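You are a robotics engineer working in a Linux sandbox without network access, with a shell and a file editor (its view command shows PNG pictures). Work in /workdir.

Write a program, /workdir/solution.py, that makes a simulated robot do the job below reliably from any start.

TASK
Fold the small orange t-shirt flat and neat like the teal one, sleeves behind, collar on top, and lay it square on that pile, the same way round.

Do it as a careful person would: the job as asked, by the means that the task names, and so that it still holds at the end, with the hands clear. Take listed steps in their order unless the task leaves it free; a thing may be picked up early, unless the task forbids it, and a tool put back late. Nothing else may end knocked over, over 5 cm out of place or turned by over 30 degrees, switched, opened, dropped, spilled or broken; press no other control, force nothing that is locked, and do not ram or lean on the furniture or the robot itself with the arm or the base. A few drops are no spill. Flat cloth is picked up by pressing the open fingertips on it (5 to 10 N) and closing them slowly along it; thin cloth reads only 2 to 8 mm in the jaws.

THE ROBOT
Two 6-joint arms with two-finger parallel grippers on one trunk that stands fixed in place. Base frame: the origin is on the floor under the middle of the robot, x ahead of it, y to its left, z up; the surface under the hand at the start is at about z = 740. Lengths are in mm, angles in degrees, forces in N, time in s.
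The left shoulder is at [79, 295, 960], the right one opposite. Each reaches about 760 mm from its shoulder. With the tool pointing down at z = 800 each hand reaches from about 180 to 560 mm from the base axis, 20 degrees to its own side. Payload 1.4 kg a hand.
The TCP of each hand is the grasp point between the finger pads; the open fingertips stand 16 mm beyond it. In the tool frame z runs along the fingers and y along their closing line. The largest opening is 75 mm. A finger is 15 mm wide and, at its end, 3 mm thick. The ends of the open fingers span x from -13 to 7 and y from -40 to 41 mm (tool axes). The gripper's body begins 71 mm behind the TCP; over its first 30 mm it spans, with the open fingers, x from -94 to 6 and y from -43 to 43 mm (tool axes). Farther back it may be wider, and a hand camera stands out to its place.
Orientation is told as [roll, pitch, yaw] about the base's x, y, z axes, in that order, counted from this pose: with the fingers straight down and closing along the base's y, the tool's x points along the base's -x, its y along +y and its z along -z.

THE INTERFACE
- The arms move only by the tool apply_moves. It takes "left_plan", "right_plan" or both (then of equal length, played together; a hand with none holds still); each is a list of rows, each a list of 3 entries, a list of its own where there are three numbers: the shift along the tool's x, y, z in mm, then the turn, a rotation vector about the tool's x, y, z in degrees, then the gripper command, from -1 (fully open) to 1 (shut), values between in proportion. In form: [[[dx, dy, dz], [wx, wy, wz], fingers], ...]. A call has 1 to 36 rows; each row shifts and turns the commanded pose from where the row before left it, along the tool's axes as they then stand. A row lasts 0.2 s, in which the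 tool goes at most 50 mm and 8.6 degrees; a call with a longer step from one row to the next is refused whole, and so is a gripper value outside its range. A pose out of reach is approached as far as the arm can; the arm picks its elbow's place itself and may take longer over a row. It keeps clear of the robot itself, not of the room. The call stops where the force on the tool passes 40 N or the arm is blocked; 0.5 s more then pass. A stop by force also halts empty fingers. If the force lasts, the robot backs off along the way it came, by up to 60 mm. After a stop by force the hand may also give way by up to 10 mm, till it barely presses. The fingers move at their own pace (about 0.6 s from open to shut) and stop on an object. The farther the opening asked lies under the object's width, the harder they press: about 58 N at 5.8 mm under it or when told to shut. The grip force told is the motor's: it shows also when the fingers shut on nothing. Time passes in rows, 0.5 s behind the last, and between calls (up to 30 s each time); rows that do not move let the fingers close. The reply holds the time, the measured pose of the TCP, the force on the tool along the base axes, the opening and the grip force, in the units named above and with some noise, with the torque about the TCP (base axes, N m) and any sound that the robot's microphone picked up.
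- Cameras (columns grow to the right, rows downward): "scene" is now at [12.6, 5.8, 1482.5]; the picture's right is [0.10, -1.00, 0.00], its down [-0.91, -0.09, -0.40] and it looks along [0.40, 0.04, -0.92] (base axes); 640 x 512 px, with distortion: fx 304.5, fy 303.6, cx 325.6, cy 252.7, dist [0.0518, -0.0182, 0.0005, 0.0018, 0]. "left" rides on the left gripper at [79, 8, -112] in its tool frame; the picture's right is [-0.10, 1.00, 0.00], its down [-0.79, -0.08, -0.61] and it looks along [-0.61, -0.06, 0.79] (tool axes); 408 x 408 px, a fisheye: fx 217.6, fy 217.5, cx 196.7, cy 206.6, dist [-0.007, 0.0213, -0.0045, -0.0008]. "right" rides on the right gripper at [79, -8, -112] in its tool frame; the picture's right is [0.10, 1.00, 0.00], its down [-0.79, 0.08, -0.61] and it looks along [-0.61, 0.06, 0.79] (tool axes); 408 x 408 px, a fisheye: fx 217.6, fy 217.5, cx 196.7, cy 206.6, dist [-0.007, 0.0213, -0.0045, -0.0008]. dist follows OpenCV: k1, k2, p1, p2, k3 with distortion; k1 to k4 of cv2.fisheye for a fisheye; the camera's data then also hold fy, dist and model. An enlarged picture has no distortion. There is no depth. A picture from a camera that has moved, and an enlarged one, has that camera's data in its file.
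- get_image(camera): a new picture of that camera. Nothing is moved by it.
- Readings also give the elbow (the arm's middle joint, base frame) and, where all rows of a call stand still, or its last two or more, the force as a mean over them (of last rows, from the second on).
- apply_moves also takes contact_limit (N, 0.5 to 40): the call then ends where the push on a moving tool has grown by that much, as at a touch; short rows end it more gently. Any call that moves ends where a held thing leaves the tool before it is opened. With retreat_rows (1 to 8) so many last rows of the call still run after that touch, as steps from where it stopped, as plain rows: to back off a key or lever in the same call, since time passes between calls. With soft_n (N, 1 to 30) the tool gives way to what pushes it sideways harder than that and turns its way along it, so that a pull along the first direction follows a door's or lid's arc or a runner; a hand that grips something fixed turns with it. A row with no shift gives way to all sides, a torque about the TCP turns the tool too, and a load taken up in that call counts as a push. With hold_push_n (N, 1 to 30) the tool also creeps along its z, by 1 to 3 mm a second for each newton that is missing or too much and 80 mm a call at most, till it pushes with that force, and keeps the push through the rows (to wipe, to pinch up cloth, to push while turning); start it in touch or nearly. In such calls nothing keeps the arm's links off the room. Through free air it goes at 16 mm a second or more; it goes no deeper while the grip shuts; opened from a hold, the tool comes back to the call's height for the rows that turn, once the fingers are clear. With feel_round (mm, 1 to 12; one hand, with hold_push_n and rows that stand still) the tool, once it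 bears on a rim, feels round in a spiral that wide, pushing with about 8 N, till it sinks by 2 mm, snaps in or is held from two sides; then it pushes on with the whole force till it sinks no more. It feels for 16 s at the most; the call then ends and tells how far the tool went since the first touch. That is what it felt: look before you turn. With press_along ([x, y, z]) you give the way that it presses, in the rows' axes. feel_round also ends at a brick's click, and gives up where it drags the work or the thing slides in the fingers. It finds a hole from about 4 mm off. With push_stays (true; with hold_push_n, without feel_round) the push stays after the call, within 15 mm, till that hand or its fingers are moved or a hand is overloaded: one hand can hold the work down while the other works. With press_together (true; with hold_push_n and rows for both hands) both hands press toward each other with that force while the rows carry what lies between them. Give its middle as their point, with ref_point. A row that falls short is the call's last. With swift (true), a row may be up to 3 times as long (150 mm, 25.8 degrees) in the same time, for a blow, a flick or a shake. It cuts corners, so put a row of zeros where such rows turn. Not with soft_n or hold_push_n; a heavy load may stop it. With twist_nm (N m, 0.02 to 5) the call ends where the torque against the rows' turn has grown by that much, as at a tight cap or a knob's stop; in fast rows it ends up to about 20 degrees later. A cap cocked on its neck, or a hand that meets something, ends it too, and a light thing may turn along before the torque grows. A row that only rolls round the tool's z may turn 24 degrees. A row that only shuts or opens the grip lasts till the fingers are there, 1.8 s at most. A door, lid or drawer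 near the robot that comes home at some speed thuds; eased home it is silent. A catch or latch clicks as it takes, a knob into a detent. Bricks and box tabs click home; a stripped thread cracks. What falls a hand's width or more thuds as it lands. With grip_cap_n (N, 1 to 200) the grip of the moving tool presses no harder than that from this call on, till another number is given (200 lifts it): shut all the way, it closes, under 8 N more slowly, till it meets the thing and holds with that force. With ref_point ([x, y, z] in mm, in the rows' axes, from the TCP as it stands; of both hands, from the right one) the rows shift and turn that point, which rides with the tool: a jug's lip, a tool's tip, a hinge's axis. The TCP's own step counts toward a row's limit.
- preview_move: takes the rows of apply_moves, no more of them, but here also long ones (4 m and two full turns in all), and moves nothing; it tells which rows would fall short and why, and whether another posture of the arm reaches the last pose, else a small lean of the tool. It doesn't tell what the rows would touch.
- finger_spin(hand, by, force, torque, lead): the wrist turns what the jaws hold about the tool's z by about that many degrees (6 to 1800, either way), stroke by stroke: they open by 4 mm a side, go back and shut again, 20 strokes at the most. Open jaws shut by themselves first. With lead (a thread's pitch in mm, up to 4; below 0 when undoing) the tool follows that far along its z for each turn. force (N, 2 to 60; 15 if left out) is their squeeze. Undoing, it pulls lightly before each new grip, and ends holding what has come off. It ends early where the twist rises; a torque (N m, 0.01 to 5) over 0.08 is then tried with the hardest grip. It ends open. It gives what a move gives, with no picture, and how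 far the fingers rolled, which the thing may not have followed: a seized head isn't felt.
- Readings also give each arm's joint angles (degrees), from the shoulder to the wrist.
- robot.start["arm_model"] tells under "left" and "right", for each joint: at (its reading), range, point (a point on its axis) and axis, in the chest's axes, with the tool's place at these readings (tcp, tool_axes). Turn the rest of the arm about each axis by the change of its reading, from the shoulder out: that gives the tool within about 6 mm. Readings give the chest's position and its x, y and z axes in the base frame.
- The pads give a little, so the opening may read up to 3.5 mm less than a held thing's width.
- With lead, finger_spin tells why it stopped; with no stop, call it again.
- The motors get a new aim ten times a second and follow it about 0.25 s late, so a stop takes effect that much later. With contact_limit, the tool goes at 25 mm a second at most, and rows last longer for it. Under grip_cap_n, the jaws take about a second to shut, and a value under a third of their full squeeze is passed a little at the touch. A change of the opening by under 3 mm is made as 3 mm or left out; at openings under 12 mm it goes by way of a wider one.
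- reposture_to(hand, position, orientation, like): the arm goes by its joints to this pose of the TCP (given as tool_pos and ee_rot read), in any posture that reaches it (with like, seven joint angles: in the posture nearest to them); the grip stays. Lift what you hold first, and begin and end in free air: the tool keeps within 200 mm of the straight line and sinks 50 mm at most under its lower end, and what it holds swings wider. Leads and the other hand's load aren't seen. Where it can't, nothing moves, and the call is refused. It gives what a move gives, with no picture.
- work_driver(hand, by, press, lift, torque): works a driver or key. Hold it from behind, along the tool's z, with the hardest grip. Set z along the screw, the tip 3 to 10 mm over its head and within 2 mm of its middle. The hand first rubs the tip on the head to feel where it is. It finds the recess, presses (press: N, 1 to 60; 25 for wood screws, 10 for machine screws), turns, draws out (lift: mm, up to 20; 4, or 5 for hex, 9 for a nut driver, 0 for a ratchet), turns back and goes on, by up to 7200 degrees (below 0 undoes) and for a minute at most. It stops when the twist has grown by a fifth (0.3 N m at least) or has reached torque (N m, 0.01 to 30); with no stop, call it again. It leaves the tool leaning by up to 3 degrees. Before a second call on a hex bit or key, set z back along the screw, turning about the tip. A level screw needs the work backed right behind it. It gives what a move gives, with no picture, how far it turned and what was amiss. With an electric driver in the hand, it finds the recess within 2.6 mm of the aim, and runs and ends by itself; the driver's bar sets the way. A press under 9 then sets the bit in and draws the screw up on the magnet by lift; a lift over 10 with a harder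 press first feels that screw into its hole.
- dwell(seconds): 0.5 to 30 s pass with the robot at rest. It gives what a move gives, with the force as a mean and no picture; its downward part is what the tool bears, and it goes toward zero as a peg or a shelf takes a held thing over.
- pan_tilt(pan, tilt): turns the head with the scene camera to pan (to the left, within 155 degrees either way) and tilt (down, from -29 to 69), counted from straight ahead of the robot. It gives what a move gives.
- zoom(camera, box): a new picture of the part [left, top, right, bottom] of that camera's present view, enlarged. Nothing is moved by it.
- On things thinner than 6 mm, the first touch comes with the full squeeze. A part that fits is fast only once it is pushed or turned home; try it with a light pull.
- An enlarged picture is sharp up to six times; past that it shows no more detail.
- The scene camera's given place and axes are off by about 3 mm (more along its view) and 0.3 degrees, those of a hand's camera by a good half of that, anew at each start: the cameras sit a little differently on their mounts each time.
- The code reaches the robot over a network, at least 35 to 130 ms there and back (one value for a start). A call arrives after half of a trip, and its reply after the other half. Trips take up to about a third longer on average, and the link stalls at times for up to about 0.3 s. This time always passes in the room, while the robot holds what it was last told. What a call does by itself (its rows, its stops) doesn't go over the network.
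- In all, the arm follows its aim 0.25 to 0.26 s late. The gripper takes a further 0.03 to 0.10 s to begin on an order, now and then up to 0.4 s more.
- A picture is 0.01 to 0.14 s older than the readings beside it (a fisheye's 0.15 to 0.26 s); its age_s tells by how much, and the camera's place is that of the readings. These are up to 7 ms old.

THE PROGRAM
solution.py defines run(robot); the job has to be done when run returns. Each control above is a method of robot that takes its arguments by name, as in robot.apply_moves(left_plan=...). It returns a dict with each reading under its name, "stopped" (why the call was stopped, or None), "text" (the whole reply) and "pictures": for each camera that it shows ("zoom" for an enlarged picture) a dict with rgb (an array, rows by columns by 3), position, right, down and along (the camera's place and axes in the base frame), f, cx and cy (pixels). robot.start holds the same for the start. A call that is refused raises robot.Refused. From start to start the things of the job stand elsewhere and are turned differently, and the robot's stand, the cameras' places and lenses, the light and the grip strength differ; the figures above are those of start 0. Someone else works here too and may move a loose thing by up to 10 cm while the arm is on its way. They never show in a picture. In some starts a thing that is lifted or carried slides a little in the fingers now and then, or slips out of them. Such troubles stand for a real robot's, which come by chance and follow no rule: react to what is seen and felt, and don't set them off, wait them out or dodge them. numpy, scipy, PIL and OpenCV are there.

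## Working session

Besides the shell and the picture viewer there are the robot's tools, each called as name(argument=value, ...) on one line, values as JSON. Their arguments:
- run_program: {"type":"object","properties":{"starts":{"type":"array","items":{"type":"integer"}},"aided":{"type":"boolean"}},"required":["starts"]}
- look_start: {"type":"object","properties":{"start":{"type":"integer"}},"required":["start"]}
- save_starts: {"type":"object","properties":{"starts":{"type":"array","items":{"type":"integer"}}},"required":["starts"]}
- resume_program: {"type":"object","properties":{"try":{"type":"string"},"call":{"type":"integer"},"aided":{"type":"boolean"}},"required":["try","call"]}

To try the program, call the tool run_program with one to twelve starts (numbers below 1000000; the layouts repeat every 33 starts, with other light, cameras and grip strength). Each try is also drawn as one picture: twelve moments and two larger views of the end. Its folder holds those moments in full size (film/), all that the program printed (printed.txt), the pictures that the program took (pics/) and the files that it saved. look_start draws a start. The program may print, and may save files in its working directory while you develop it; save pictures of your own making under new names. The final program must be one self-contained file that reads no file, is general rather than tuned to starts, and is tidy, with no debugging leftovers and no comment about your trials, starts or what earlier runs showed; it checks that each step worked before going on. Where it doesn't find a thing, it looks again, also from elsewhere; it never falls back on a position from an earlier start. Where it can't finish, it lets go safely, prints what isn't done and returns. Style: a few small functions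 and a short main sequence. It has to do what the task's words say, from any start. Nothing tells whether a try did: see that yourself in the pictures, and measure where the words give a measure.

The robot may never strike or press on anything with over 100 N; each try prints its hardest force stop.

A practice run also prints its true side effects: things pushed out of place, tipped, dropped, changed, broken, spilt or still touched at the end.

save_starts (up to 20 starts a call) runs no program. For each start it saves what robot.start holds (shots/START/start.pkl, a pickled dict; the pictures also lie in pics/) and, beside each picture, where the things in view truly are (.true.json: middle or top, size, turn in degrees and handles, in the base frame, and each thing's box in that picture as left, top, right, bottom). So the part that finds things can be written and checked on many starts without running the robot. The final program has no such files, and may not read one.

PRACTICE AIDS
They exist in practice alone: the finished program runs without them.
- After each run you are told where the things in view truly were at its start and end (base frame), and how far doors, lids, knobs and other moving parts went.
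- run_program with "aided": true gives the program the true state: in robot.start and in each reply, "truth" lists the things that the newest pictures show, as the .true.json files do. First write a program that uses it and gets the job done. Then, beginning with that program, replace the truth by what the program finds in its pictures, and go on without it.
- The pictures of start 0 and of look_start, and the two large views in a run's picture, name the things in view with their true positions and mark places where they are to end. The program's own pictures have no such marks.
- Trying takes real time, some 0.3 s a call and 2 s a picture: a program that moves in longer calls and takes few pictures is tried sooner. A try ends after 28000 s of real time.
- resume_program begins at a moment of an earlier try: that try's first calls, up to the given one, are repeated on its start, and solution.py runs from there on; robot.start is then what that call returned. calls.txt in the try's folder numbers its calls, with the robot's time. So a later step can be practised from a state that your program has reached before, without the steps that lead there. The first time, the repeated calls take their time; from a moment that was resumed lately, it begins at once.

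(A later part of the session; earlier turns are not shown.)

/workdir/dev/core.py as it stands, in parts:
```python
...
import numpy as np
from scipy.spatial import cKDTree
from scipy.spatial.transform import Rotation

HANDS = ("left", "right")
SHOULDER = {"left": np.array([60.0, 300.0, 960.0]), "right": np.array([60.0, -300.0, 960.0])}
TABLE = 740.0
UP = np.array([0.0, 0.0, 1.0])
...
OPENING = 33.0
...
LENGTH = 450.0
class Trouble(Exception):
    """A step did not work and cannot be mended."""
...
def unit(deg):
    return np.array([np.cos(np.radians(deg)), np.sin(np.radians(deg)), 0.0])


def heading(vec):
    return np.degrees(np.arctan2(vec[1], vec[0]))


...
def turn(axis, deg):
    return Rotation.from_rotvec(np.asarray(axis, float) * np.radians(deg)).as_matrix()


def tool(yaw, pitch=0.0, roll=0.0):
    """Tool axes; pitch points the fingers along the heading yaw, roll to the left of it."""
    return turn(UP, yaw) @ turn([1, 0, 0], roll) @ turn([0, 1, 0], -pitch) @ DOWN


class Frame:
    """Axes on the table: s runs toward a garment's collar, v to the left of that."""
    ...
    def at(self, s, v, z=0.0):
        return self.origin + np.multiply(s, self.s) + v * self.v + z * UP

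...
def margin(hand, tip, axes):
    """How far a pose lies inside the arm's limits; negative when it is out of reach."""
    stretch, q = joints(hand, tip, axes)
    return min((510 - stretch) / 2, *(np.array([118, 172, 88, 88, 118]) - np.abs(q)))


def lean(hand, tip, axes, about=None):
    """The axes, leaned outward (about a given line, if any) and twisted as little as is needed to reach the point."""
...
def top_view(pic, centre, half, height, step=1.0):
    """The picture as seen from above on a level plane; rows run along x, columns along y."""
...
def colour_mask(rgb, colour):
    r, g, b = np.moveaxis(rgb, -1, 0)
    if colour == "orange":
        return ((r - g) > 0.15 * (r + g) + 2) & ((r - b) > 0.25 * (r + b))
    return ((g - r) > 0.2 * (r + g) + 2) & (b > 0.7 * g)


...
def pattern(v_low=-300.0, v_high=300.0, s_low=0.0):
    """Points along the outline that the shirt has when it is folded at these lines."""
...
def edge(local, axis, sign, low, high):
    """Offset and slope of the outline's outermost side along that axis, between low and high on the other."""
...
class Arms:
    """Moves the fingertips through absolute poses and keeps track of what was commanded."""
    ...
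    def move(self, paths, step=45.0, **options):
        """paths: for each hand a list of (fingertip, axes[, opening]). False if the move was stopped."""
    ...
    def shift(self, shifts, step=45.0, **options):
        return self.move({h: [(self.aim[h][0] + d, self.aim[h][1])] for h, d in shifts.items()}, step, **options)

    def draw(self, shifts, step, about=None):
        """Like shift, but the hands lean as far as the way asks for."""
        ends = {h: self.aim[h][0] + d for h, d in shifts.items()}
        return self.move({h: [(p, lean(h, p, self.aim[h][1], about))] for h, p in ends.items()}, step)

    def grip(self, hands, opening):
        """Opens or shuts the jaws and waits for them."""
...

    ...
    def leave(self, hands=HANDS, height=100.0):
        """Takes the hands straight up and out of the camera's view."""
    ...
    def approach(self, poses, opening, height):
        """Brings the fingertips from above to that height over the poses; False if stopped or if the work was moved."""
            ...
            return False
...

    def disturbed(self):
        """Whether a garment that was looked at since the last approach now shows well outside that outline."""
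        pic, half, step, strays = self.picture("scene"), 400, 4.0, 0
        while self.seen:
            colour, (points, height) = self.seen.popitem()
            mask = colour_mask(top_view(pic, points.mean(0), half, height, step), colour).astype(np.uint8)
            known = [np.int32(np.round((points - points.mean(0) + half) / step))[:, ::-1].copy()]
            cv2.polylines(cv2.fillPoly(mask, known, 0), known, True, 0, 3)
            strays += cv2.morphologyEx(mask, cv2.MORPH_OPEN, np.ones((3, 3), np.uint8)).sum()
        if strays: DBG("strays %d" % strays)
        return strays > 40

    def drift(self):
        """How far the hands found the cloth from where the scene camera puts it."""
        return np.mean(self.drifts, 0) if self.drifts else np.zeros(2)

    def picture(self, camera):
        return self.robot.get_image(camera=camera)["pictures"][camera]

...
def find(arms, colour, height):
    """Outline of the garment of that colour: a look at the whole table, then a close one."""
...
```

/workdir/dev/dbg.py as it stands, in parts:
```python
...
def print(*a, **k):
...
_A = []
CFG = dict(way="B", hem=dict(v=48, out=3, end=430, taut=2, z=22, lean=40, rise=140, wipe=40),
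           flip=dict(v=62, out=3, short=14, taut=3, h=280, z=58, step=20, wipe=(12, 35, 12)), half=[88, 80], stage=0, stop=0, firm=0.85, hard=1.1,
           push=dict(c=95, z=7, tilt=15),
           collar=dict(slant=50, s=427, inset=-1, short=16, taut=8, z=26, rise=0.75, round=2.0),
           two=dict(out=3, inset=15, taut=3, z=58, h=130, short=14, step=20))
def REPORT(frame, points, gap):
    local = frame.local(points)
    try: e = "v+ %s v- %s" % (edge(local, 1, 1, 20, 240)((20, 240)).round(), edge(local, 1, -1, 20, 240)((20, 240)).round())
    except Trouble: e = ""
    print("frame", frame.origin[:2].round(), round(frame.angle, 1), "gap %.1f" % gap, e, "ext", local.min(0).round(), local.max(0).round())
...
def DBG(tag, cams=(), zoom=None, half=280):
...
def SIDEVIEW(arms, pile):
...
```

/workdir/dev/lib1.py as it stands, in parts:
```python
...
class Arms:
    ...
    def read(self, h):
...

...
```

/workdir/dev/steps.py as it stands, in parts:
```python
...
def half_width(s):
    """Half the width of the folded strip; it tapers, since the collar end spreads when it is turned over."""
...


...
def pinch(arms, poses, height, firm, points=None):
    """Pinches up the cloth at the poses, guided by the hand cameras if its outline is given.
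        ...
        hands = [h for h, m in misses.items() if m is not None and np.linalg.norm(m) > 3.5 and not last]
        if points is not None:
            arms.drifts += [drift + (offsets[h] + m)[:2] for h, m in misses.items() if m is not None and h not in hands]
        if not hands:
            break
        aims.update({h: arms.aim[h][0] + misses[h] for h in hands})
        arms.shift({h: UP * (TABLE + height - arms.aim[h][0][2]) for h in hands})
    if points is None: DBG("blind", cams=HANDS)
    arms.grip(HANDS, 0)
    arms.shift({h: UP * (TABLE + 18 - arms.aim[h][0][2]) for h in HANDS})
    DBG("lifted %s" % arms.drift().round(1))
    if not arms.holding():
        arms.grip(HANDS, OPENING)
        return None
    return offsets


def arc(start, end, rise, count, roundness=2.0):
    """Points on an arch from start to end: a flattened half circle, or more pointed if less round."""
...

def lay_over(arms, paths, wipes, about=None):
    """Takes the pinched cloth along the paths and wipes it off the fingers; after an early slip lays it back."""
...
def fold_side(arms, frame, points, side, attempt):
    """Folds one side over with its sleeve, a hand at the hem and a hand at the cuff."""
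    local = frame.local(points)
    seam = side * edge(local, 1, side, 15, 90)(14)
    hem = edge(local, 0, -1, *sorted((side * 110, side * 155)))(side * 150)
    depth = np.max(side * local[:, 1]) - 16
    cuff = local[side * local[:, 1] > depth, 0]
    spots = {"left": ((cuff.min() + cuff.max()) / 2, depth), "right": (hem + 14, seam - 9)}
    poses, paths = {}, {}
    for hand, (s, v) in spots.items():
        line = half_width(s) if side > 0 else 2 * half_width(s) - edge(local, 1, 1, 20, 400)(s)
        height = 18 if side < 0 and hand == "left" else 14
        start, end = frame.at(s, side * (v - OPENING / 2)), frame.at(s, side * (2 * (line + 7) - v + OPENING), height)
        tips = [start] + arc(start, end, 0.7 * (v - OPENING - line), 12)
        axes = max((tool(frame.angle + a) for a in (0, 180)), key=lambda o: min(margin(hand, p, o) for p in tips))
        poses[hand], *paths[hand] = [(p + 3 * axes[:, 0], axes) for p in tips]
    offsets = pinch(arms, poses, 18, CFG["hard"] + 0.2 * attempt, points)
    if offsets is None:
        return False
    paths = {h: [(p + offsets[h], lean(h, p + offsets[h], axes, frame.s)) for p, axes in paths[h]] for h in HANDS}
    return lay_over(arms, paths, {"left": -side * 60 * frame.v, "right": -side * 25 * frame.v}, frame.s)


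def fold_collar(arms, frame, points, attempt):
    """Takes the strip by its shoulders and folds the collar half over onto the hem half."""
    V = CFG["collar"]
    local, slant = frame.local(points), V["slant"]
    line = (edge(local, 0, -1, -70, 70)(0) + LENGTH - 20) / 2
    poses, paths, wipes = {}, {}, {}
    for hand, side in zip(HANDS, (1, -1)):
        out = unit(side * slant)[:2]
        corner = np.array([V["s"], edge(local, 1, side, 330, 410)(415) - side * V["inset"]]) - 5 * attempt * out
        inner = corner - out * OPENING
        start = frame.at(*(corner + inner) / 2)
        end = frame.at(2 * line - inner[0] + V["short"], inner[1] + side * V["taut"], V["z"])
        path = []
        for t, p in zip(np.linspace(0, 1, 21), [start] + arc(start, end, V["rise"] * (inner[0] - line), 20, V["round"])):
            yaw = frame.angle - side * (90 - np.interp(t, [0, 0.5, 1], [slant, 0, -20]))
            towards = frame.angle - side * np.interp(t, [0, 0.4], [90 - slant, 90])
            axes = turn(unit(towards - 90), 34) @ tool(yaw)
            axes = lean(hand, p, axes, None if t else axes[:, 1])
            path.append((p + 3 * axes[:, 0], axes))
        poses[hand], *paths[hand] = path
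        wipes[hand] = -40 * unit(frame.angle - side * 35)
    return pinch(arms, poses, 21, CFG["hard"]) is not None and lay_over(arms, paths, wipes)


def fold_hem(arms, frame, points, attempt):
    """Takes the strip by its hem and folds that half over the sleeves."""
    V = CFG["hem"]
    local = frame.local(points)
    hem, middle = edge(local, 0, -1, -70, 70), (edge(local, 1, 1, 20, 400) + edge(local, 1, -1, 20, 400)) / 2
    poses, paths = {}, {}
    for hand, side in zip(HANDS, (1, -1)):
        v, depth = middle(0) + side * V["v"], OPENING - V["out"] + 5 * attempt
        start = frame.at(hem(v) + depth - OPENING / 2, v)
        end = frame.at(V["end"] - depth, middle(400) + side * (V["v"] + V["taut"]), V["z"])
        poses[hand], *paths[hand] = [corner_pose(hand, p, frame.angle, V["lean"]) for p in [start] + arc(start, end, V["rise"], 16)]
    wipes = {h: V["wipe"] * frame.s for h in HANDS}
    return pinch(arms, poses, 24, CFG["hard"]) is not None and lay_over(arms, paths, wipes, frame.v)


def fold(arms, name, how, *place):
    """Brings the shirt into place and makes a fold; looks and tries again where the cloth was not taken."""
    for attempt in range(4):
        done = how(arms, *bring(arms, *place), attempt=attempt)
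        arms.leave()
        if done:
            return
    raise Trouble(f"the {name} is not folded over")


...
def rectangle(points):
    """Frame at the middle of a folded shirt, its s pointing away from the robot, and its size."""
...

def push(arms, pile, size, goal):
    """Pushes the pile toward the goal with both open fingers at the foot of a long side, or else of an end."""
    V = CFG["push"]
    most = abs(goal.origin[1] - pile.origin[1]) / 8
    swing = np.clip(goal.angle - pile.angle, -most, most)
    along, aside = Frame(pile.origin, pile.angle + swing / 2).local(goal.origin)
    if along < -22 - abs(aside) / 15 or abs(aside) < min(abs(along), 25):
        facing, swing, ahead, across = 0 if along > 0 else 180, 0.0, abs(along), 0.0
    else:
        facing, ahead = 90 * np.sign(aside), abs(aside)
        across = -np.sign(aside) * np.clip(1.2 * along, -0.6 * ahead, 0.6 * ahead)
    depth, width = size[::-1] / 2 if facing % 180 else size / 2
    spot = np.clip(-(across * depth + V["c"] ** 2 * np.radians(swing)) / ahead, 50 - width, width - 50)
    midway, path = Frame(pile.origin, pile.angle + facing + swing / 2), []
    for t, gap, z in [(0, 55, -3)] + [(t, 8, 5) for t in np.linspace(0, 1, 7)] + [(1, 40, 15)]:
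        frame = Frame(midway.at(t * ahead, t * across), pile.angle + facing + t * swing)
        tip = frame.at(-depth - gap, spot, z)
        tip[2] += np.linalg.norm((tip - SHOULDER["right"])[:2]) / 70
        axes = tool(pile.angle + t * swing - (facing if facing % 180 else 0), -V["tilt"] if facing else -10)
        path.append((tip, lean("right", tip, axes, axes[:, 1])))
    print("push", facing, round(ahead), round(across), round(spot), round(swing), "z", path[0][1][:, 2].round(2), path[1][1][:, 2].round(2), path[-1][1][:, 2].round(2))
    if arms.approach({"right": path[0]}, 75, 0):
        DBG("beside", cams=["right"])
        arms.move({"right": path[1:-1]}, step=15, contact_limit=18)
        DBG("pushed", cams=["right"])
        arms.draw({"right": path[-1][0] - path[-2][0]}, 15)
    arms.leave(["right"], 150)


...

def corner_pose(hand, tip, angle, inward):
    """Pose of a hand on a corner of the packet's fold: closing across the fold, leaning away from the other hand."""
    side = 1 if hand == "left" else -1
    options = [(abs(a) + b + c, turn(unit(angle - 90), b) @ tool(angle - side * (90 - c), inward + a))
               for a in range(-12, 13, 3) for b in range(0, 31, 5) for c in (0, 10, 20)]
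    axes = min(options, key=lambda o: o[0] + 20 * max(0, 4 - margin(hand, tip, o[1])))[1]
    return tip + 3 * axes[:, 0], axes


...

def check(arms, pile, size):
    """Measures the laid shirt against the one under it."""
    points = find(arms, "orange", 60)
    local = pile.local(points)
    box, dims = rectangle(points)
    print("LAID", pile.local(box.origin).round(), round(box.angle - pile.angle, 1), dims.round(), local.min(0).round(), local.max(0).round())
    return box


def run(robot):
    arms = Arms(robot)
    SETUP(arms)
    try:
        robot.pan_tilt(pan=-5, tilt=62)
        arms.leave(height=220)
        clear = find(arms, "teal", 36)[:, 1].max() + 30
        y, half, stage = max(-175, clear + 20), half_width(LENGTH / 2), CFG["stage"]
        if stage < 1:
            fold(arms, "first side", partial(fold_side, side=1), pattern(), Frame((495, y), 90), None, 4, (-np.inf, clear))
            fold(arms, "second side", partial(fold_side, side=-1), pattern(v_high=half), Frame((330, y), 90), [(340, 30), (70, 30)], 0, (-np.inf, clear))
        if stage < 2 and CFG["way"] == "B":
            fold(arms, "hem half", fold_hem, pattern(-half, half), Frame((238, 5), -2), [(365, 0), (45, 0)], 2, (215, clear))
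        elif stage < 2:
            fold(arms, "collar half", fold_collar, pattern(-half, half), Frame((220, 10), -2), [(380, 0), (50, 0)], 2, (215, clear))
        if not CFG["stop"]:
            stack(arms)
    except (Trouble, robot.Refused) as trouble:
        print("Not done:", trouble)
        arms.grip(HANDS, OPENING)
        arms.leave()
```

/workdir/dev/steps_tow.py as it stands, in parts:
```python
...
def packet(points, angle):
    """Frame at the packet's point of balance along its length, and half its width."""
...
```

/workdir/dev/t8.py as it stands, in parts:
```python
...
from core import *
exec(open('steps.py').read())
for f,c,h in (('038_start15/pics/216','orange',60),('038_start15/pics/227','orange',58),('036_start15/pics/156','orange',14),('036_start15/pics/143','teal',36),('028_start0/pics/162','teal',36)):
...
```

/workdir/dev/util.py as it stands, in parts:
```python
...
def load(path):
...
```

View /workdir/dev/a.png

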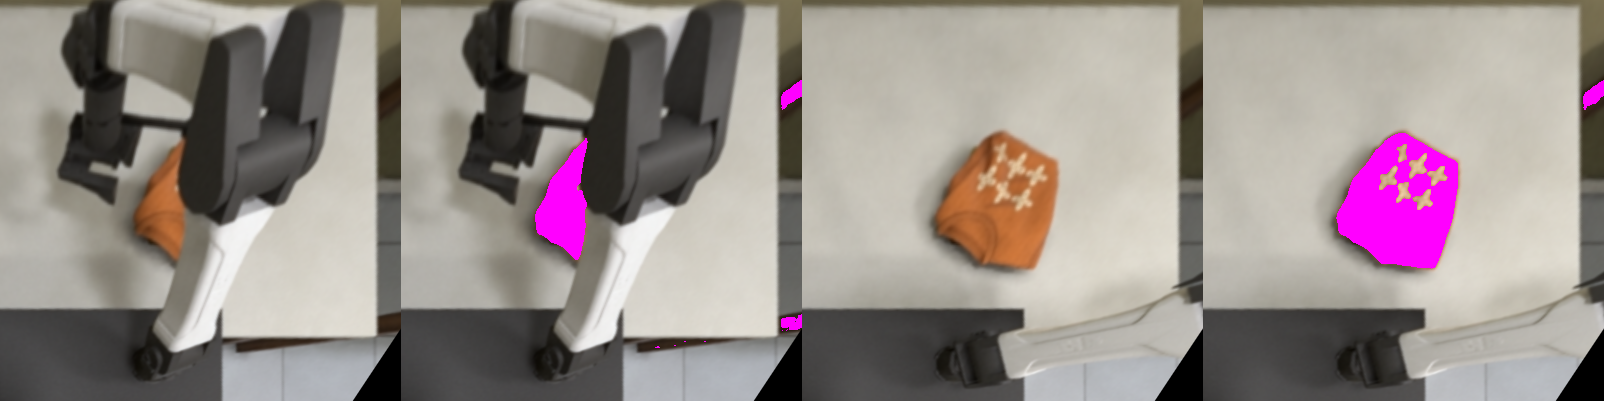

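```bash
cd /workdir/dev && cp steps.py steps_046.py && cp core.py core_046.py && cp dbg.py dbg_046.py && cp ../solution.py solution_046.py && python3 - <<'E'
import re
c=open('core.py').read()
old=c[c.index("    def disturbed(self):"):c.index("    def drift(self):")]
new='''    def disturbed(self):
        """Whether a garment that was looked at since the last approach now shows well outside its place."""
        pic, half, step, strays = self.picture("scene"), 400, 4.0, 0
        while self.seen:
            colour, (points, height) = self.seen.popitem()
            now, before = (colour_mask(top_view(p, points.mean(0), half, height, step), colour) for p in (pic, self.scene))
            known = [np.int32(np.round((points - points.mean(0) + half) / step))[:, ::-1].copy()]
            away = step * distance_transform_edt(cv2.fillPoly(np.ones(now.shape, np.uint8), known, 0))
            strays += binary_opening(now & ~before & (away > 8) & (away < 60), np.ones((3, 3))).sum()
        if strays: DBG("strays %d" % strays)
        return strays > 40

'''
c=c.replace(old,new).replace("from scipy.spatial import cKDTree","from scipy.ndimage import binary_opening, distance_transform_edt\nfrom scipy.spatial import cKDTree")
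c=c.replace('HANDS = ("left", "right")\n','HANDS = ("left", "right")\nSIDE = {"left": 1, "right": -1}\n')
open('core.py','w').write(c)

s=open('steps.py').read()
# side pinch: roll
s=s.replace('''        poses[hand], *paths[hand] = [(p + 3 * axes[:, 0], axes) for p in tips]
    offsets = pinch(arms, poses, 18, CFG["hard"] + 0.2 * attempt, points)''','''        poses[hand], *paths[hand] = [(p + 3 * axes[:, 0], axes) for p in tips]
        roll = CFG["roll"][hand] + (0, 5, -5, 5)[attempt]
        poses[hand] = (poses[hand][0], turn(frame.s, -side * roll) @ axes)
    offsets = pinch(arms, poses, 18, CFG["hard"], points)''')
s=s.replace('''    arms.grip(HANDS, 0)
    arms.shift({h: UP * (TABLE + 18''','''    arms.grip(HANDS, 0)
    DBG("shut")
    arms.shift({h: UP * (TABLE + 18''')
old=s[s.index("def fold_hem("):s.index("def fold(arms")]
new='''def corner_pose(hand, tip, angle, inward, slant=0.0, roll=0.0):
    """Pose of a hand on a corner: closing at a slant to the heading, leaning away from the other hand."""
    side = SIDE[hand]
    options = [(abs(a) + 1.5 * b + abs(c), turn(unit(angle - 90), b) @ tool(angle - side * (90 - slant - c), inward + a, side * roll))
               for a in range(-12, 13, 3) for b in range(0, 51, 5) for c in (-10, 0, 10, 20)]
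    options.sort(key=lambda option: option[0])
    axes = next((o for _, o in options if margin(hand, tip, o) >= 4), None)
    axes = max((o for _, o in options), key=partial(margin, hand, tip)) if axes is None else axes
    return tip + 3 * axes[:, 0], axes


def fold_hem(arms, frame, points, attempt):
    """Takes the strip by the corners of its hem and lays them on the shoulders."""
    V = CFG["hem"]
    local, slant = frame.local(points), V["slant"]
    hem = edge(local, 0, -1, -70, 70)
    poses, paths, wipes = {}, {}, {}
    for hand, side in SIDE.items():
        border = edge(local, 1, side, 15, 400)
        v = edge(local, 1, side, 15, 90)(10) - side * V["inset"]
        out = unit(180 - side * slant)[:2]
        outer = np.array([hem(v) - V["out"], v]) - 4 * attempt * out
        inner = outer - OPENING * out
        start = frame.at(*(outer + inner) / 2)
        middle = (border(420) + edge(local, 1, -side, 15, 400)(420) - border(10) - edge(local, 1, -side, 15, 400)(10)) / 2
        end = frame.at(V["end"] - inner[0] + hem(v), inner[1] + middle + side * V["taut"], V["z"])
        tips = [start] + arc(start, end, V["rise"], 16)
        poses[hand], *paths[hand] = [corner_pose(hand, p, frame.angle, V["lean"], np.interp(t, [0, 0.5, 1], [-slant, 0, V["last"]]), V["roll"] * (t == 0))
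                                     for t, p in zip(np.linspace(0, 1, 17), tips)]
        wipes[hand] = V["wipe"] * unit(frame.angle + side * V["last"])
    return pinch(arms, poses, 24, CFG["hard"]) is not None and lay_over(arms, paths, wipes)


'''
s=s.replace(old,new)
old=s[s.index("def push(arms"):s.index("def check(arms")]
new='''def push_pose(tip, yaw):
    """Pose of the right hand with the flat side of its fingers to a thing that lies against that heading."""
    options = [(tilt + 3 * abs(roll), tool(yaw, tilt, roll)) for tilt in range(-15, 21, 5) for roll in range(-30, 31, 3)]
    axes = min(options, key=lambda o: o[0] + 20 * max(0, 4 - margin("right", tip, o[1])))[1]
    return tip, axes


def push(arms, pile, goal):
    """Pushes the pile toward the goal, with both open fingers at the foot of one of its long sides."""
    most = abs(goal.origin[1] - pile.origin[1]) / 5
    swing = np.clip(goal.angle - pile.angle, -most, most)
    along, aside = Frame(pile.origin, pile.angle + swing / 2).local(goal.origin)
    facing = 90 * np.sign(aside if abs(aside) > 15 else -400 - pile.origin[1])
    ahead = max(abs(aside), abs(aside) / 2 + (abs(along) > 30) * min(abs(along), 60), 1)
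    across = -facing / 90 * np.clip(1.3 * along, -0.6 * ahead, 0.6 * ahead)
    spot = np.clip(-(across * 95 + 95 ** 2 * np.radians(swing)) / ahead, -60, 60)
    midway, path = Frame(pile.origin, pile.angle + facing + swing / 2), []
    for t, gap, z in [(0, 45, -3)] + [(t, 0, 4) for t in np.linspace(0, 1, 7)] + [(1, 35, 15)]:
        frame = Frame(midway.at(t * ahead, t * across), pile.angle + facing + t * swing)
        tip = frame.at(-95 - gap, spot, z)
        path.append(push_pose(tip + UP * np.linalg.norm((tip - SHOULDER["right"])[:2]) / 70, frame.angle - 2 * facing))
    opening = 11 / max(11 / 75, *(abs(axes[2, 1]) for _, axes in path))
    path = [(tip + UP * abs(axes[2, 1]) * opening / 2, axes) for tip, axes in path]
    print("push", facing, round(ahead), round(across), round(spot), round(swing), "open", round(opening), "z", path[0][1][:, 2].round(2), path[1][1][:, 2].round(2), path[-1][1][:, 2].round(2))
    if arms.approach({"right": path[0]}, opening, 0):
        DBG("beside", cams=["right"])
        arms.move({"right": path[1:-1]}, step=15, contact_limit=18)
        DBG("pushed", cams=["right"])
        arms.draw({"right": path[-1][0] - path[-2][0]}, 15)
    arms.leave(["right"], 150)


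def spare(pile):
    """How far a pile lies inside the region where both hands can lay a shirt on it, clear of the packet."""
    return min(700 - np.linalg.norm((pile.at(100, 68) - SHOULDER["left"])[:2]), pile.origin[0] - 340,
               -85 - max(pile.at(s, 95)[1] for s in (-115, 115)), 3 * (27 - abs(pile.angle)))


def workplace(home):
    """The place within that region to which the pile is pushed most easily."""
    def effort(work):
        along, aside = Frame(home.origin, (home.angle + work.angle) / 2).local(work.origin)
        swing = abs(work.angle - home.angle)
        return abs(aside) + 4 * abs(along) + 2 * swing + 20 * max(0, swing - aside / 6) + 30 * max(0, 22 - spare(work))

    return min((Frame((x, y), a) for x in range(360, 531, 10) for y in range(-340, -209, 10) for a in range(-16, 21, 4)), key=effort)


def move_pile(arms, colour, height, goal, arrived):
    """Pushes the pile, topped by the shirt of that colour, till it has arrived; gives that shirt's frame and size."""
    for pushes in range(7):
        frame, size = rectangle(find(arms, colour, height))
        print(colour, frame.origin.round(), round(frame.angle, 1), size.round(), "goal", goal.origin[:2].round(), round(goal.angle))
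        if arrived(frame, pushes):
            return frame, size
        push(arms, frame, goal)
    raise Trouble("the pile could not be pushed into place")


def drape(arms, points, pile, length, attempt):
    """Lifts the packet by the corners of its open end and drapes it over the pile, so that the collar comes on top."""
    V = CFG["drape"]
    box, size = rectangle(points)
    print("packet", box.origin.round(), round(box.angle, 1), size.round())
    if size[0] > length + 50:
        raise Trouble("the shirt is not folded in half")
    box = Frame(box.at(edge(box.local(points), 0, -1, -60, 60)(0), 0), box.angle)
    local, slant = box.local(points), V["slant"]
    poses, inner = {}, {}
    for hand, side in SIDE.items():
        out = unit(side * slant)[:2]
        border = edge(local, 1, side, 120, 180)(195)
        corner = np.clip(edge(local, 0, 1, *sorted((border - side * 26, border - side * 6)))(border - side * 8), 185, V["cap"])
        outer = np.array([corner - V["back"], border + side * V["out"]]) - 4 * attempt * out
        inner[hand] = outer - OPENING * out
        tip, axes = box.at(*(outer + inner[hand]) / 2), tool(box.angle - side * (90 - slant), 34, -side * V["roll"])
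        poses[hand] = (tip + 3 * axes[:, 0], lean(hand, tip, axes, axes[:, 1]))
    (hang, middle), span = np.mean(list(inner.values()), 0), (inner["left"][1] - inner["right"][1]) / 2 + V["taut"]
    print("corners", inner["left"].round(), inner["right"].round())
    start, end = Frame(box.at(0, middle), box.angle), Frame(pile.at(length / 2 - V["short"], 0), pile.angle)

    def through(frame, way, leans, base):
        paths = {h: [corner_pose(h, frame.at(s * hang, side * span, base + z * hang), frame.angle, inward, c) for s, z, c in way]
                 for (h, side), inward in zip(SIDE.items(), leans)}
        return arms.move(paths, step=V["step"])

    if pinch(arms, poses, 34, CFG["hard"]) is None:
        return False
    laid = through(start, [(0.95, 0.3, slant), (0.75, 0.65, 35), (0.4, 0.95, 15), (0.1, 1.1, 0), (0.1, 1.45, 0)], (38, 34), 10)
    DBG("hang", zoom=start.at(60, 0), half=260)
    laid = laid and through(end, [(0, 1.25, 0), (0, 1.05, 0)], (48, 24), 42)
    DBG("across", zoom=end.at(0, 0), half=260)
    laid = laid and through(end, V["way"], (46, 24), 42)
    DBG("down", zoom=pile.at(0, 0), half=220)
    arms.grip(HANDS, 14)
    arms.draw({h: -V["wipe"] * unit(pile.angle - side * 35) for h, side in SIDE.items()}, 15)
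    return True


def stack(arms):
    """Pushes the pile into reach of both hands, lays the packet on it and pushes the pile back to where it was."""
    home = rectangle(find(arms, "teal", 36))[0]
    top = ("teal", 36)
    try:
        for attempt in range(4):
            pile, size = move_pile(arms, *top, workplace(home), lambda frame, _: spare(frame) > 0)
            laid = drape(arms, find(arms, "orange", 14), pile, size[0], attempt)
            arms.leave(height=170)
            if laid:
                top = ("orange", 60)
                box = check(arms, pile, size)
                SIDEVIEW(arms, pile)
                home = Frame(home.at(*pile.local(box.origin)), home.angle + box.angle - pile.angle)
                return
        raise Trouble("the folded shirt is not on the pile")
    finally:
        move_pile(arms, *top, home, lambda frame, pushes: np.all(np.abs(home.local(frame.origin)) < (30, 16 + 3 * pushes)))


'''
s=s.replace(old,new)
old=s[s.index("def fold_collar("):s.index("def corner_pose(")]
s=s.replace(old,"")
old=s[s.index("        y, half, stage ="):s.index("    except (Trouble")]
new='''        y, half = max(-135, clear + 20), half_width(LENGTH / 2)
        fold(arms, "first side", partial(fold_side, side=1), pattern(), Frame((495, y), 90), None, 4, (-np.inf, clear))
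        fold(arms, "second side", partial(fold_side, side=-1), pattern(v_high=half), Frame((326, y), 90), [(340, 30), (70, 30)], 0, (-np.inf, clear))
        fold(arms, "hem half", fold_hem, pattern(-half, half), Frame((240, 25), -2), [(365, 0), (45, 0)], 2, (215, clear))
        stack(arms)
'''
s=s.replace(old,new)
open('steps.py','w').write(s)

d=open('dbg.py').read()
old=d[d.index("CFG = dict("):d.index("def REPORT")]
new='''CFG = dict(hem=dict(slant=0, inset=17, out=5, end=425, taut=4, z=24, lean=40, rise=140, wipe=40, last=20, roll=-8),
           drape=dict(slant=50, cap=208, back=6, out=2, roll=0, taut=8, short=8, step=20, wipe=40,
                      way=[(-0.2, 0.88, 0), (-0.5, 0.66, 0), (-0.8, 0.38, -5), (-0.97, 0.17, -10)]),
           half=[88, 84], firm=0.85, hard=1.1, roll=dict(left=3, right=0))
'''
d=d.replace(old,new)
open('dbg.py','w').write(d)
E
python3 - <<'E'
import sys; sys.path.insert(0,'/workdir/dev')
import json,numpy as np,time
src=open('/workdir/dev/core.py').read()+open('/workdir/dev/steps.py').read()
exec(src)
# roll signs
for side in (1,-1):
    F=Frame((400,0),90); ax=turn(F.s,-side*5)@tool(90); print('side',side,'fingers point to outer', (ax[:,2]@F.v*side).round(2),'(negative = outer finger lower)')
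for h,side in SIDE.items():
    ax=tool(0-side*90,40,side*-8); y=ax[:,1]*np.sign(ax[0,1]); print(h,'hem: far finger higher by',y[2].round(2))
    ax=tool(0-side*40,34,-side*8); y=ax[:,1]*np.sign(ax[0,1]); print(h,'drape roll 8: outer finger higher by',y[2].round(2))
P=json.load(open('/workdir/dev/piles_all.json'))
t=time.time()
for p in sorted(P,key=lambda p:p[1]):
    home=Frame(p[1:3],p[3]); w=workplace(home)
    along,aside=Frame(home.origin,(home.angle+w.angle)/2).local(w.origin)
    print(p[0],np.round(p[1:]), 'spare',round(spare(home)),'->',w.origin[:2],w.angle,'spare',round(spare(w)),'along',round(along),'aside',round(aside))
print((time.time()-t)/33)
E
```

```text
side 1 fingers point to outer -0.09 (negative = outer finger lower)
side -1 fingers point to outer -0.09 (negative = outer finger lower)
left hem: far finger higher by -0.14
left drape roll 8: outer finger higher by -0.14
right hem: far finger higher by -0.14
right drape roll 8: outer finger higher by -0.14
32 [ 307. -510.   -3.] spare -125 -> [ 370. -260.] -16 spare 27 along 21 aside 257
13 [ 311. -457.    5.] spare -63 -> [ 370. -260.] -16 spare 27 along 40 aside 202
28 [ 328. -395.  -13.] spare -54 -> [ 370. -240.] -16 spare 30 along 2 aside 161
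11 [ 333. -455.   19.] spare -43 -> [ 370. -340.] 16 spare 30 along 70 aside 99
27 [ 335. -469.   22.] spare -51 -> [ 370. -340.] 16 spare 30 along 75 aside 111
18 [ 355. -295.  -12.] spare 15 -> [ 370. -270.] -12 spare 27 along 9 aside 28
19 [ 355. -374.   25.] spare 6 -> [ 360. -340.] 20 spare 20 along 18 aside 29
22 [ 359. -361.  -18.] spare -52 -> [ 380. -270.] -8 spare 29 along 0 aside 93
23 [ 359. -329.    2.] spare 16 -> [ 370. -310.] 4 spare 29 along 12 aside 18
1 [ 364. -412.    7.] spare -46 -> [ 370. -320.] 8 spare 29 along 18 aside 90
9 [ 367. -294.   -6.] spare 22 -> [ 370. -280.] -8 spare 27 along 1 aside 14
17 [ 371. -511.  -11.] spare -172 -> [ 370. -330.] 12 spare 30 along 1 aside 181
3 [ 383. -424.   25.] spare -30 -> [ 370. -340.] 16 spare 30 along 17 aside 83
4 [ 392. -375.    1.] spare -43 -> [ 390. -300.] 4 spare 24 along 1 aside 75
8 [ 410. -393.   19.] spare -31 -> [ 390. -330.] 16 spare 26 along 0 aside 66
31 [ 410. -361.  -20.] spare -85 -> [ 430. -240.] 0 spare 34 along -1 aside 123
7 [ 415. -405.   10.] spare -62 -> [ 400. -310.] 12 spare 27 along 3 aside 96
5 [ 420. -565.   20.] spare -180 -> [ 370. -310.] 4 spare 29 along 4 aside 260
24 [ 428 -560   -5] spare -230 -> [ 410. -300.] 12 spare 28 along -2 aside 261
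2 [ 430. -476.   31.] spare -88 -> [ 370. -340.] 16 spare 30 along -1 aside 149
12 [ 430. -481.   29.] spare -96 -> [ 370. -340.] 16 spare 30 along -1 aside 153
29 [ 431. -339.    9.] spare -21 -> [ 420. -300.] 12 spare 22 along -4 aside 40
16 [ 436. -288.   11.] spare 18 -> [ 430. -280.] 12 spare 30 along -4 aside 9
30 [ 436. -395.   31.] spare -24 -> [ 400. -310.] 16 spare 33 along 1 aside 92
6 [ 442. -287.  -29.] spare -64 -> [ 460. -210.] -4 spare 22 along -5 aside 79
14 [ 444. -491.  -23.] spare -217 -> [ 470. -250.] 12 spare 23 along 3 aside 242
21 [ 444. -333.   32.] spare -15 -> [ 410. -270.] 20 spare 21 along -3 aside 72
0 [ 449. -390.   24.] spare -41 -> [ 420. -310.] 16 spare 23 along 0 aside 85
26 [ 454 -433    2] spare -124 -> [ 430. -300.] 16 spare 24 along -3 aside 135
20 [ 469. -318.    1.] spare -47 -> [ 460. -250.] 12 spare 31 along -1 aside 69
10 [ 470. -477.   13.] spare -146 -> [ 430. -290.] 12 spare 23 along 1 aside 191
15 [ 552. -340.   11.] spare -100 -> [ 500. -230.] 16 spare 22 along -25 aside 119
25 [ 558. -482.   20.] spare -189 -> [ 480. -250.] 16 spare 24 along -2 aside 245
0.08733602726098263
```

```bash
cd /workdir/dev && sed -i 's/last=20, roll=-8)/last=20, roll=8)/' dbg.py && python3 - <<'E'
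s=open('steps.py').read()
s=s.replace("lambda frame, pushes: np.all(np.abs(home.local(frame.origin)) < (30, 16 + 3 * pushes)))",
"lambda frame, pushes: np.all(np.abs(home.local(frame.origin)) < (30, 16 + 3 * pushes)) and abs(frame.angle - home.angle) < 20)")
open('steps.py','w').write(s)
E
cat > dry.py <<'E'
import sys,json,re,time,numpy as np
src=open('/workdir/dev/core.py').read()+open('/workdir/dev/steps.py').read()
exec(src)
d=open('/workdir/dev/dbg.py').read(); exec(d[d.index("CFG = dict("):d.index("def REPORT")])
def DBG(*a,**k): pass
_print=print
class Fake:
    def __init__(s): s.log=[]; s.aim={}
    def move(s,paths,step=45,**k):
        for h,p in paths.items():
            for g in p:
                jump=np.degrees(Rotation.from_matrix(s.aim[h][1].T@g[1]).magnitude()) if h in s.aim else 0
                s.log.append((h,g[0],g[1],margin(h,g[0],g[1]),jump)); s.aim[h]=g[:2]
        return True
    def grip(s,*a): pass
    draw=Arms.draw
    def approach(s,poses,*a): return s.move({h:[p] for h,p in poses.items()})
    def leave(s,*a): pass
    def show(s,full=False):
        for h in HANDS:
            L=[l for l in s.log if l[0]==h]
            if not L: continue
            if full:
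                for l in L: _print('   ',h,l[1].round(),'z',l[2][:,2].round(2),'m',round(l[3]),'jump',round(l[4]))
            else: _print('   ',h[0],'min m',round(min(l[3] for l in L)),'at',int(np.argmin([l[3] for l in L])),'jump',round(max(l[4] for l in L)),end='')
        _print()
def pinch(arms,poses,*a):
    arms.move({h:[p] for h,p in poses.items()}); return {h:np.zeros(3) for h in HANDS}
def world(F,m): return np.array([F.at(*p)[:2] for p in m])
def box(F,l,w):
    m=np.zeros((600,600),np.uint8); m[10:10+l,300-w//2:300+w//2]=1
    return world(F,cv2.findContours(m,0,1)[0][0][:,0,::-1]-[10.,300.])
E
python3 - <<'E'
exec(open('/workdir/dev/dry.py').read())
F=Frame((240,25),-2); pts=world(F,pattern(-86,86))
for v in (dict(),dict(slant=45,inset=-1,out=-7,last=45,lean=34)):
    CFG['hem'].update(v); a=Fake(); t=time.time(); fold_hem(a,F,pts,0); _print(time.time()-t); a.show(True)
P=json.load(open('/workdir/dev/piles_all.json'))
pk=box(Frame((460,18),-2),205,170)
print=lambda *a,**k:None
for i,p in enumerate(sorted(P,key=lambda p:p[1])):
    home=Frame(p[1:3],p[3]); w=home if spare(home)>0 else workplace(home)
    a=Fake(); t=time.time(); drape(a,pk,w,219,0); push(a,home,w) if w is not home else 0
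    _print(p[0],w.origin[:2].round(),round(w.angle),round(time.time()-t,1),end=''); a.show(i==27)
E
```

```text
0.4554460048675537
    left [254.  96. 738.] z [ 0.08 -0.65 -0.76] m 13 jump 0
    left [258.  96. 774.] z [-0.02 -0.64 -0.77] m 22 jump 8
    left [269.  95. 801.] z [-0.02 -0.64 -0.77] m 26 jump 0
    left [286.  95. 826.] z [-0.02 -0.64 -0.77] m 33 jump 0
    left [310.  94. 849.] z [-0.02 -0.64 -0.77] m 41 jump 0
    left [340.  94. 868.] z [-0.02 -0.64 -0.77] m 50 jump 0
    left [373.  93. 883.] z [-0.02 -0.64 -0.77] m 49 jump 0
    left [409.  92. 893.] z [-0.02 -0.64 -0.77] m 43 jump 0
    left [447.  91. 898.] z [-0.02 -0.64 -0.77] m 37 jump 0
    left [484.  90. 898.] z [ 0.01 -0.64 -0.77] m 34 jump 2
    left [520.  89. 892.] z [ 0.03 -0.64 -0.77] m 22 jump 3
    left [553.  88. 873.] z [ 0.06 -0.64 -0.77] m 12 jump 3
    left [583.  88. 857.] z [ 0.09 -0.68 -0.73] m 6 jump 4
    left [607.  87. 838.] z [ 0.18 -0.63 -0.75] m 7 jump 6
    left [624.  87. 815.] z [ 0.22 -0.67 -0.71] m 7 jump 4
    left [635.  86. 789.] z [ 0.25 -0.66 -0.71] m 6 jump 2
    left [639.  86. 762.] z [ 0.26 -0.61 -0.74] m 5 jump 4
    left [677.  99. 762.] z [ 0.38 -0.65 -0.66] m 7 jump 10
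    right [249. -47. 738.] z [ 0.13  0.64 -0.76] m 17 jump 0
    right [253. -47. 774.] z [ 0.02  0.64 -0.77] m 24 jump 8
    right [264. -47. 801.] z [ 0.02  0.64 -0.77] m 28 jump 0
    right [281. -48. 826.] z [ 0.02  0.64 -0.77] m 34 jump 0
    right [305. -49. 849.] z [ 0.02  0.64 -0.77] m 41 jump 0
    right [335. -51. 868.] z [ 0.02  0.64 -0.77] m 50 jump 0
    right [368. -52. 883.] z [ 0.02  0.64 -0.77] m 54 jump 0
    right [404. -54. 893.] z [ 0.02  0.64 -0.77] m 51 jump 0
    right [442. -55. 898.] z [ 0.02  0.64 -0.77] m 45 jump 0
    right [479. -57. 898.] z [ 0.05  0.64 -0.77] m 38 jump 3
    right [515. -59. 892.] z [ 0.08  0.64 -0.77] m 26 jump 2
    right [548. -60. 873.] z [ 0.11  0.63 -0.77] m 17 jump 2
    right [577. -62. 858.] z [ 0.13  0.63 -0.77] m 8 jump 3
    right [601. -62. 838.] z [ 0.17  0.66 -0.73] m 6 jump 4
    right [619. -63. 815.] z [ 0.21  0.69 -0.69] m 6 jump 4
    right [630. -64. 789.] z [ 0.24  0.68 -0.69] m 5 jump 3
    right [633. -64. 762.] z [ 0.27  0.67 -0.69] m 7 jump 2
    right [671. -79. 762.] z [ 0.36  0.7  -0.62] m 5 jump 8

0.44595885276794434
    left [263. 101. 738.] z [-0.33 -0.47 -0.82] m 8 jump 0
    left [267. 101. 774.] z [-0.37 -0.42 -0.83] m 15 jump 10
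    left [277. 101. 801.] z [-0.33 -0.45 -0.83] m 21 jump 6
    left [294. 100. 826.] z [-0.28 -0.48 -0.83] m 26 jump 6
    left [317.  99. 849.] z [-0.23 -0.51 -0.83] m 30 jump 6
    left [346.  97. 868.] z [-0.18 -0.53 -0.83] m 35 jump 6
    left [378.  96. 883.] z [-0.13 -0.54 -0.83] m 36 jump 6
    left [413.  94. 893.] z [-0.07 -0.55 -0.83] m 34 jump 6
    left [449.  92. 898.] z [-0.02 -0.56 -0.83] m 33 jump 6
    left [486.  90. 898.] z [ 0.04 -0.56 -0.83] m 31 jump 6
    left [520.  88. 892.] z [ 0.09 -0.55 -0.83] m 21 jump 6
    left [553.  86. 873.] z [ 0.14 -0.54 -0.83] m 15 jump 6
    left [581.  84. 858.] z [ 0.2  -0.52 -0.83] m 8 jump 6
    left [604.  83. 838.] z [ 0.26 -0.54 -0.8 ] m 9 jump 6
    left [621.  82. 815.] z [ 0.32 -0.51 -0.8 ] m 7 jump 6
    left [632.  81. 789.] z [ 0.37 -0.48 -0.8 ] m 7 jump 6
    left [635.  81. 762.] z [ 0.41 -0.44 -0.8 ] m 10 jump 6
    left [664. 108. 762.] z [ 0.46 -0.46 -0.76] m 7 jump 4
    right [258. -53. 738.] z [-0.3   0.49 -0.82] m 23 jump 0
    right [261. -53. 774.] z [-0.34  0.44 -0.83] m 30 jump 10
    right [272. -53. 801.] z [-0.29  0.48 -0.83] m 35 jump 6
    right [289. -54. 826.] z [-0.25  0.5  -0.83] m 40 jump 6
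    right [312. -54. 849.] z [-0.2   0.52 -0.83] m 44 jump 6
    right [340. -55. 868.] z [-0.14  0.54 -0.83] m 45 jump 6
    right [372. -55. 883.] z [-0.09  0.55 -0.83] m 42 jump 6
    right [408. -56. 893.] z [-0.04  0.56 -0.83] m 40 jump 6
    right [444. -56. 898.] z [ 0.02  0.56 -0.83] m 39 jump 6
    right [480. -57. 898.] z [ 0.07  0.55 -0.83] m 33 jump 6
    right [515. -57. 892.] z [ 0.13  0.54 -0.83] m 23 jump 6
    right [548. -58. 873.] z [ 0.18  0.53 -0.83] m 16 jump 6
    right [576. -58. 858.] z [ 0.23  0.51 -0.83] m 10 jump 6
    right [599. -58. 838.] z [ 0.28  0.48 -0.83] m 5 jump 6
    right [616. -58. 815.] z [ 0.35  0.49 -0.8 ] m 9 jump 6
    right [627. -58. 789.] z [ 0.4   0.45 -0.8 ] m 9 jump 6
    right [630. -58. 762.] z [ 0.44  0.41 -0.8 ] m 11 jump 6
    right [658. -87. 762.] z [ 0.47  0.42 -0.78] m 6 jump 2

32 [ 370. -260.] -16 0.4    l min m 5 at 0 jump 28    r min m 6 at 6 jump 177
13 [ 370. -260.] -16 0.4    l min m 5 at 0 jump 28    r min m 6 at 6 jump 170
28 [ 370. -240.] -16 0.4    l min m 5 at 8 jump 25    r min m 6 at 0 jump 173
11 [ 370. -340.] 16 0.5    l min m 5 at 6 jump 26    r min m -4 at 11 jump 149
27 [ 370. -340.] 16 0.5    l min m 5 at 6 jump 26    r min m -4 at 11 jump 146
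18 [ 355. -295.] -12 0.3    l min m 5 at 0 jump 29    r min m 6 at 0 jump 20
19 [ 355. -374.] 25 0.4    l min m 5 at 11 jump 33    r min m -20 at 11 jump 33
22 [ 380. -270.] -8 0.4    l min m 5 at 7 jump 27    r min m 6 at 0 jump 165
23 [ 359. -329.] 2 0.3    l min m 5 at 0 jump 28    r min m 4 at 10 jump 22
1 [ 370. -320.] 8 0.4    l min m 5 at 0 jump 28    r min m 4 at 11 jump 161
9 [ 367. -294.] -6 0.3    l min m 5 at 6 jump 26    r min m 4 at 6 jump 20
17 [ 370. -330.] 12 0.5    l min m 5 at 6 jump 31    r min m 2 at 11 jump 179
3 [ 370. -340.] 16 0.5    l min m 5 at 6 jump 26    r min m -4 at 11 jump 143
4 [ 390. -300.] 4 0.4    l min m 5 at 0 jump 27    r min m 4 at 11 jump 173
8 [ 390. -330.] 16 0.5    l min m 5 at 0 jump 27    r min m -1 at 11 jump 153
31 [ 430. -240.] 0 0.4    l min m 5 at 0 jump 30    r min m 6 at 0 jump 156
7 [ 400. -310.] 12 0.4    l min m 5 at 0 jump 31    r min m 4 at 10 jump 163
5 [ 370. -310.] 4 0.4    l min m 5 at 8 jump 27    r min m 4 at 10 jump 146
24 [ 410. -300.] 12 0.4    l min m 5 at 0 jump 31    r min m 4 at 10 jump 179
2 [ 370. -340.] 16 0.4    l min m 5 at 6 jump 26    r min m -4 at 11 jump 138
12 [ 370. -340.] 16 0.4    l min m 5 at 6 jump 26    r min m -4 at 11 jump 140
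29 [ 420. -300.] 12 0.4    l min m 5 at 0 jump 32    r min m 4 at 10 jump 165
16 [ 436. -288.] 11 0.3    l min m 5 at 0 jump 38    r min m 4 at 10 jump 29
30 [ 400. -310.] 16 0.4    l min m 5 at 0 jump 26    r min m 4 at 11 jump 145
6 [ 460. -210.] -4 0.4    l min m 5 at 7 jump 30    r min m 4 at 7 jump 147
14 [ 470. -250.] 12 0.4    l min m 5 at 0 jump 32    r min m 4 at 10 jump 153
21 [ 410. -270.] 20 0.4    l min m 5 at 0 jump 26    r min m 4 at 8 jump 150
0 [ 420. -310.] 16 0.4    left [648.  86. 738.] z [ 0.44 -0.39 -0.81] m 5 jump 0
    left [628.  82. 801.] z [ 0.46 -0.41 -0.79] m 15 jump 2
    left [594.  84. 863.] z [ 0.34 -0.52 -0.79] m 17 jump 15
    left [533.  87. 916.] z [ 0.14 -0.6  -0.79] m 19 jump 20
    left [480.  88. 943.] z [-0.02 -0.62 -0.79] m 21 jump 15
    left [ 480.   88. 1004.] z [-0.02 -0.66 -0.75] m 6 jump 3
    left [ 498. -214. 1000.] z [ 0.42 -0.77 -0.48] m 6 jump 34
    left [ 498. -214.  965.] z [ 0.28 -0.82 -0.5 ] m 6 jump 10
    left [ 464. -224.  935.] z [ 0.23 -0.79 -0.57] m 7 jump 7
    left [ 413. -238.  897.] z [ 0.2  -0.69 -0.69] m 6 jump 9
    left [ 362. -252.  847.] z [ 0.14 -0.71 -0.69] m 18 jump 5
    left [ 333. -261.  810.] z [ 0.08 -0.72 -0.69] m 23 jump 5
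    left [ 296. -248.  810.] z [ 0.08 -0.72 -0.69] m 38 jump 0
    right [643. -64. 738.] z [ 0.46  0.36 -0.81] m 6 jump 0
    right [623. -59. 801.] z [ 0.44  0.34 -0.83] m 7 jump 2
    right [589. -58. 863.] z [ 0.34  0.45 -0.83] m 11 jump 15
    right [528. -57. 916.] z [ 0.16  0.53 -0.83] m 16 jump 20
    right [475. -55. 943.] z [ 0.02  0.56 -0.83] m 20 jump 15
    right [ 475.  -55. 1005.] z [ 0.02  0.6  -0.8 ] m 7 jump 3
    right [ 537. -351. 1002.] z [ 0.27  0.44 -0.86] m 6 jump 24
    right [ 538. -351.  967.] z [ 0.19  0.27 -0.94] m 4 jump 15
    right [ 503. -361.  936.] z [ 0.11  0.45 -0.89] m 6 jump 16
    right [ 452. -376.  897.] z [-0.04  0.4  -0.91] m 5 jump 10
    right [ 401. -390.  848.] z [-0.01  0.41 -0.91] m 5 jump 5
    right [ 372. -399.  811.] z [-0.02  0.21 -0.98] m 5 jump 13
    right [ 347. -430.  811.] z [-0.02  0.21 -0.98] m 6 jump 8
    right [ 492. -524.  744.] z [ 0.04 -0.08 -1.  ] m 12 jump 154
    right [ 474. -483.  750.] z [-0.07  0.16 -0.98] m 4 jump 15
    right [ 467. -470.  750.] z [-0.07  0.16 -0.98] m 11 jump 1
    right [ 460. -457.  750.] z [-0.09  0.24 -0.97] m 10 jump 5
    right [ 453. -444.  750.] z [-0.09  0.24 -0.97] m 17 jump 1
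    right [ 446. -431.  750.] z [-0.08  0.25 -0.97] m 24 jump 1
    right [ 439. -418.  750.] z [-0.08  0.25 -0.97] m 28 jump 1
    right [ 432. -405.  750.] z [-0.07  0.25 -0.97] m 32 jump 1
    right [ 441. -439.  761.] z [-0.07  0.25 -0.97] m 24 jump 0

26 [ 430. -300.] 16 0.4    l min m 5 at 0 jump 34    r min m 4 at 7 jump 176
20 [ 460. -250.] 12 0.4    l min m 5 at 8 jump 39    r min m 4 at 9 jump 176
10 [ 430. -290.] 12 0.4    l min m 5 at 0 jump 32    r min m 4 at 8 jump 162
15 [ 500. -230.] 16 0.4    l min m 5 at 0 jump 35    r min m 4 at 6 jump 179
25 [ 480. -250.] 16 0.5    l min m 5 at 0 jump 35    r min m 4 at 8 jump 171
```

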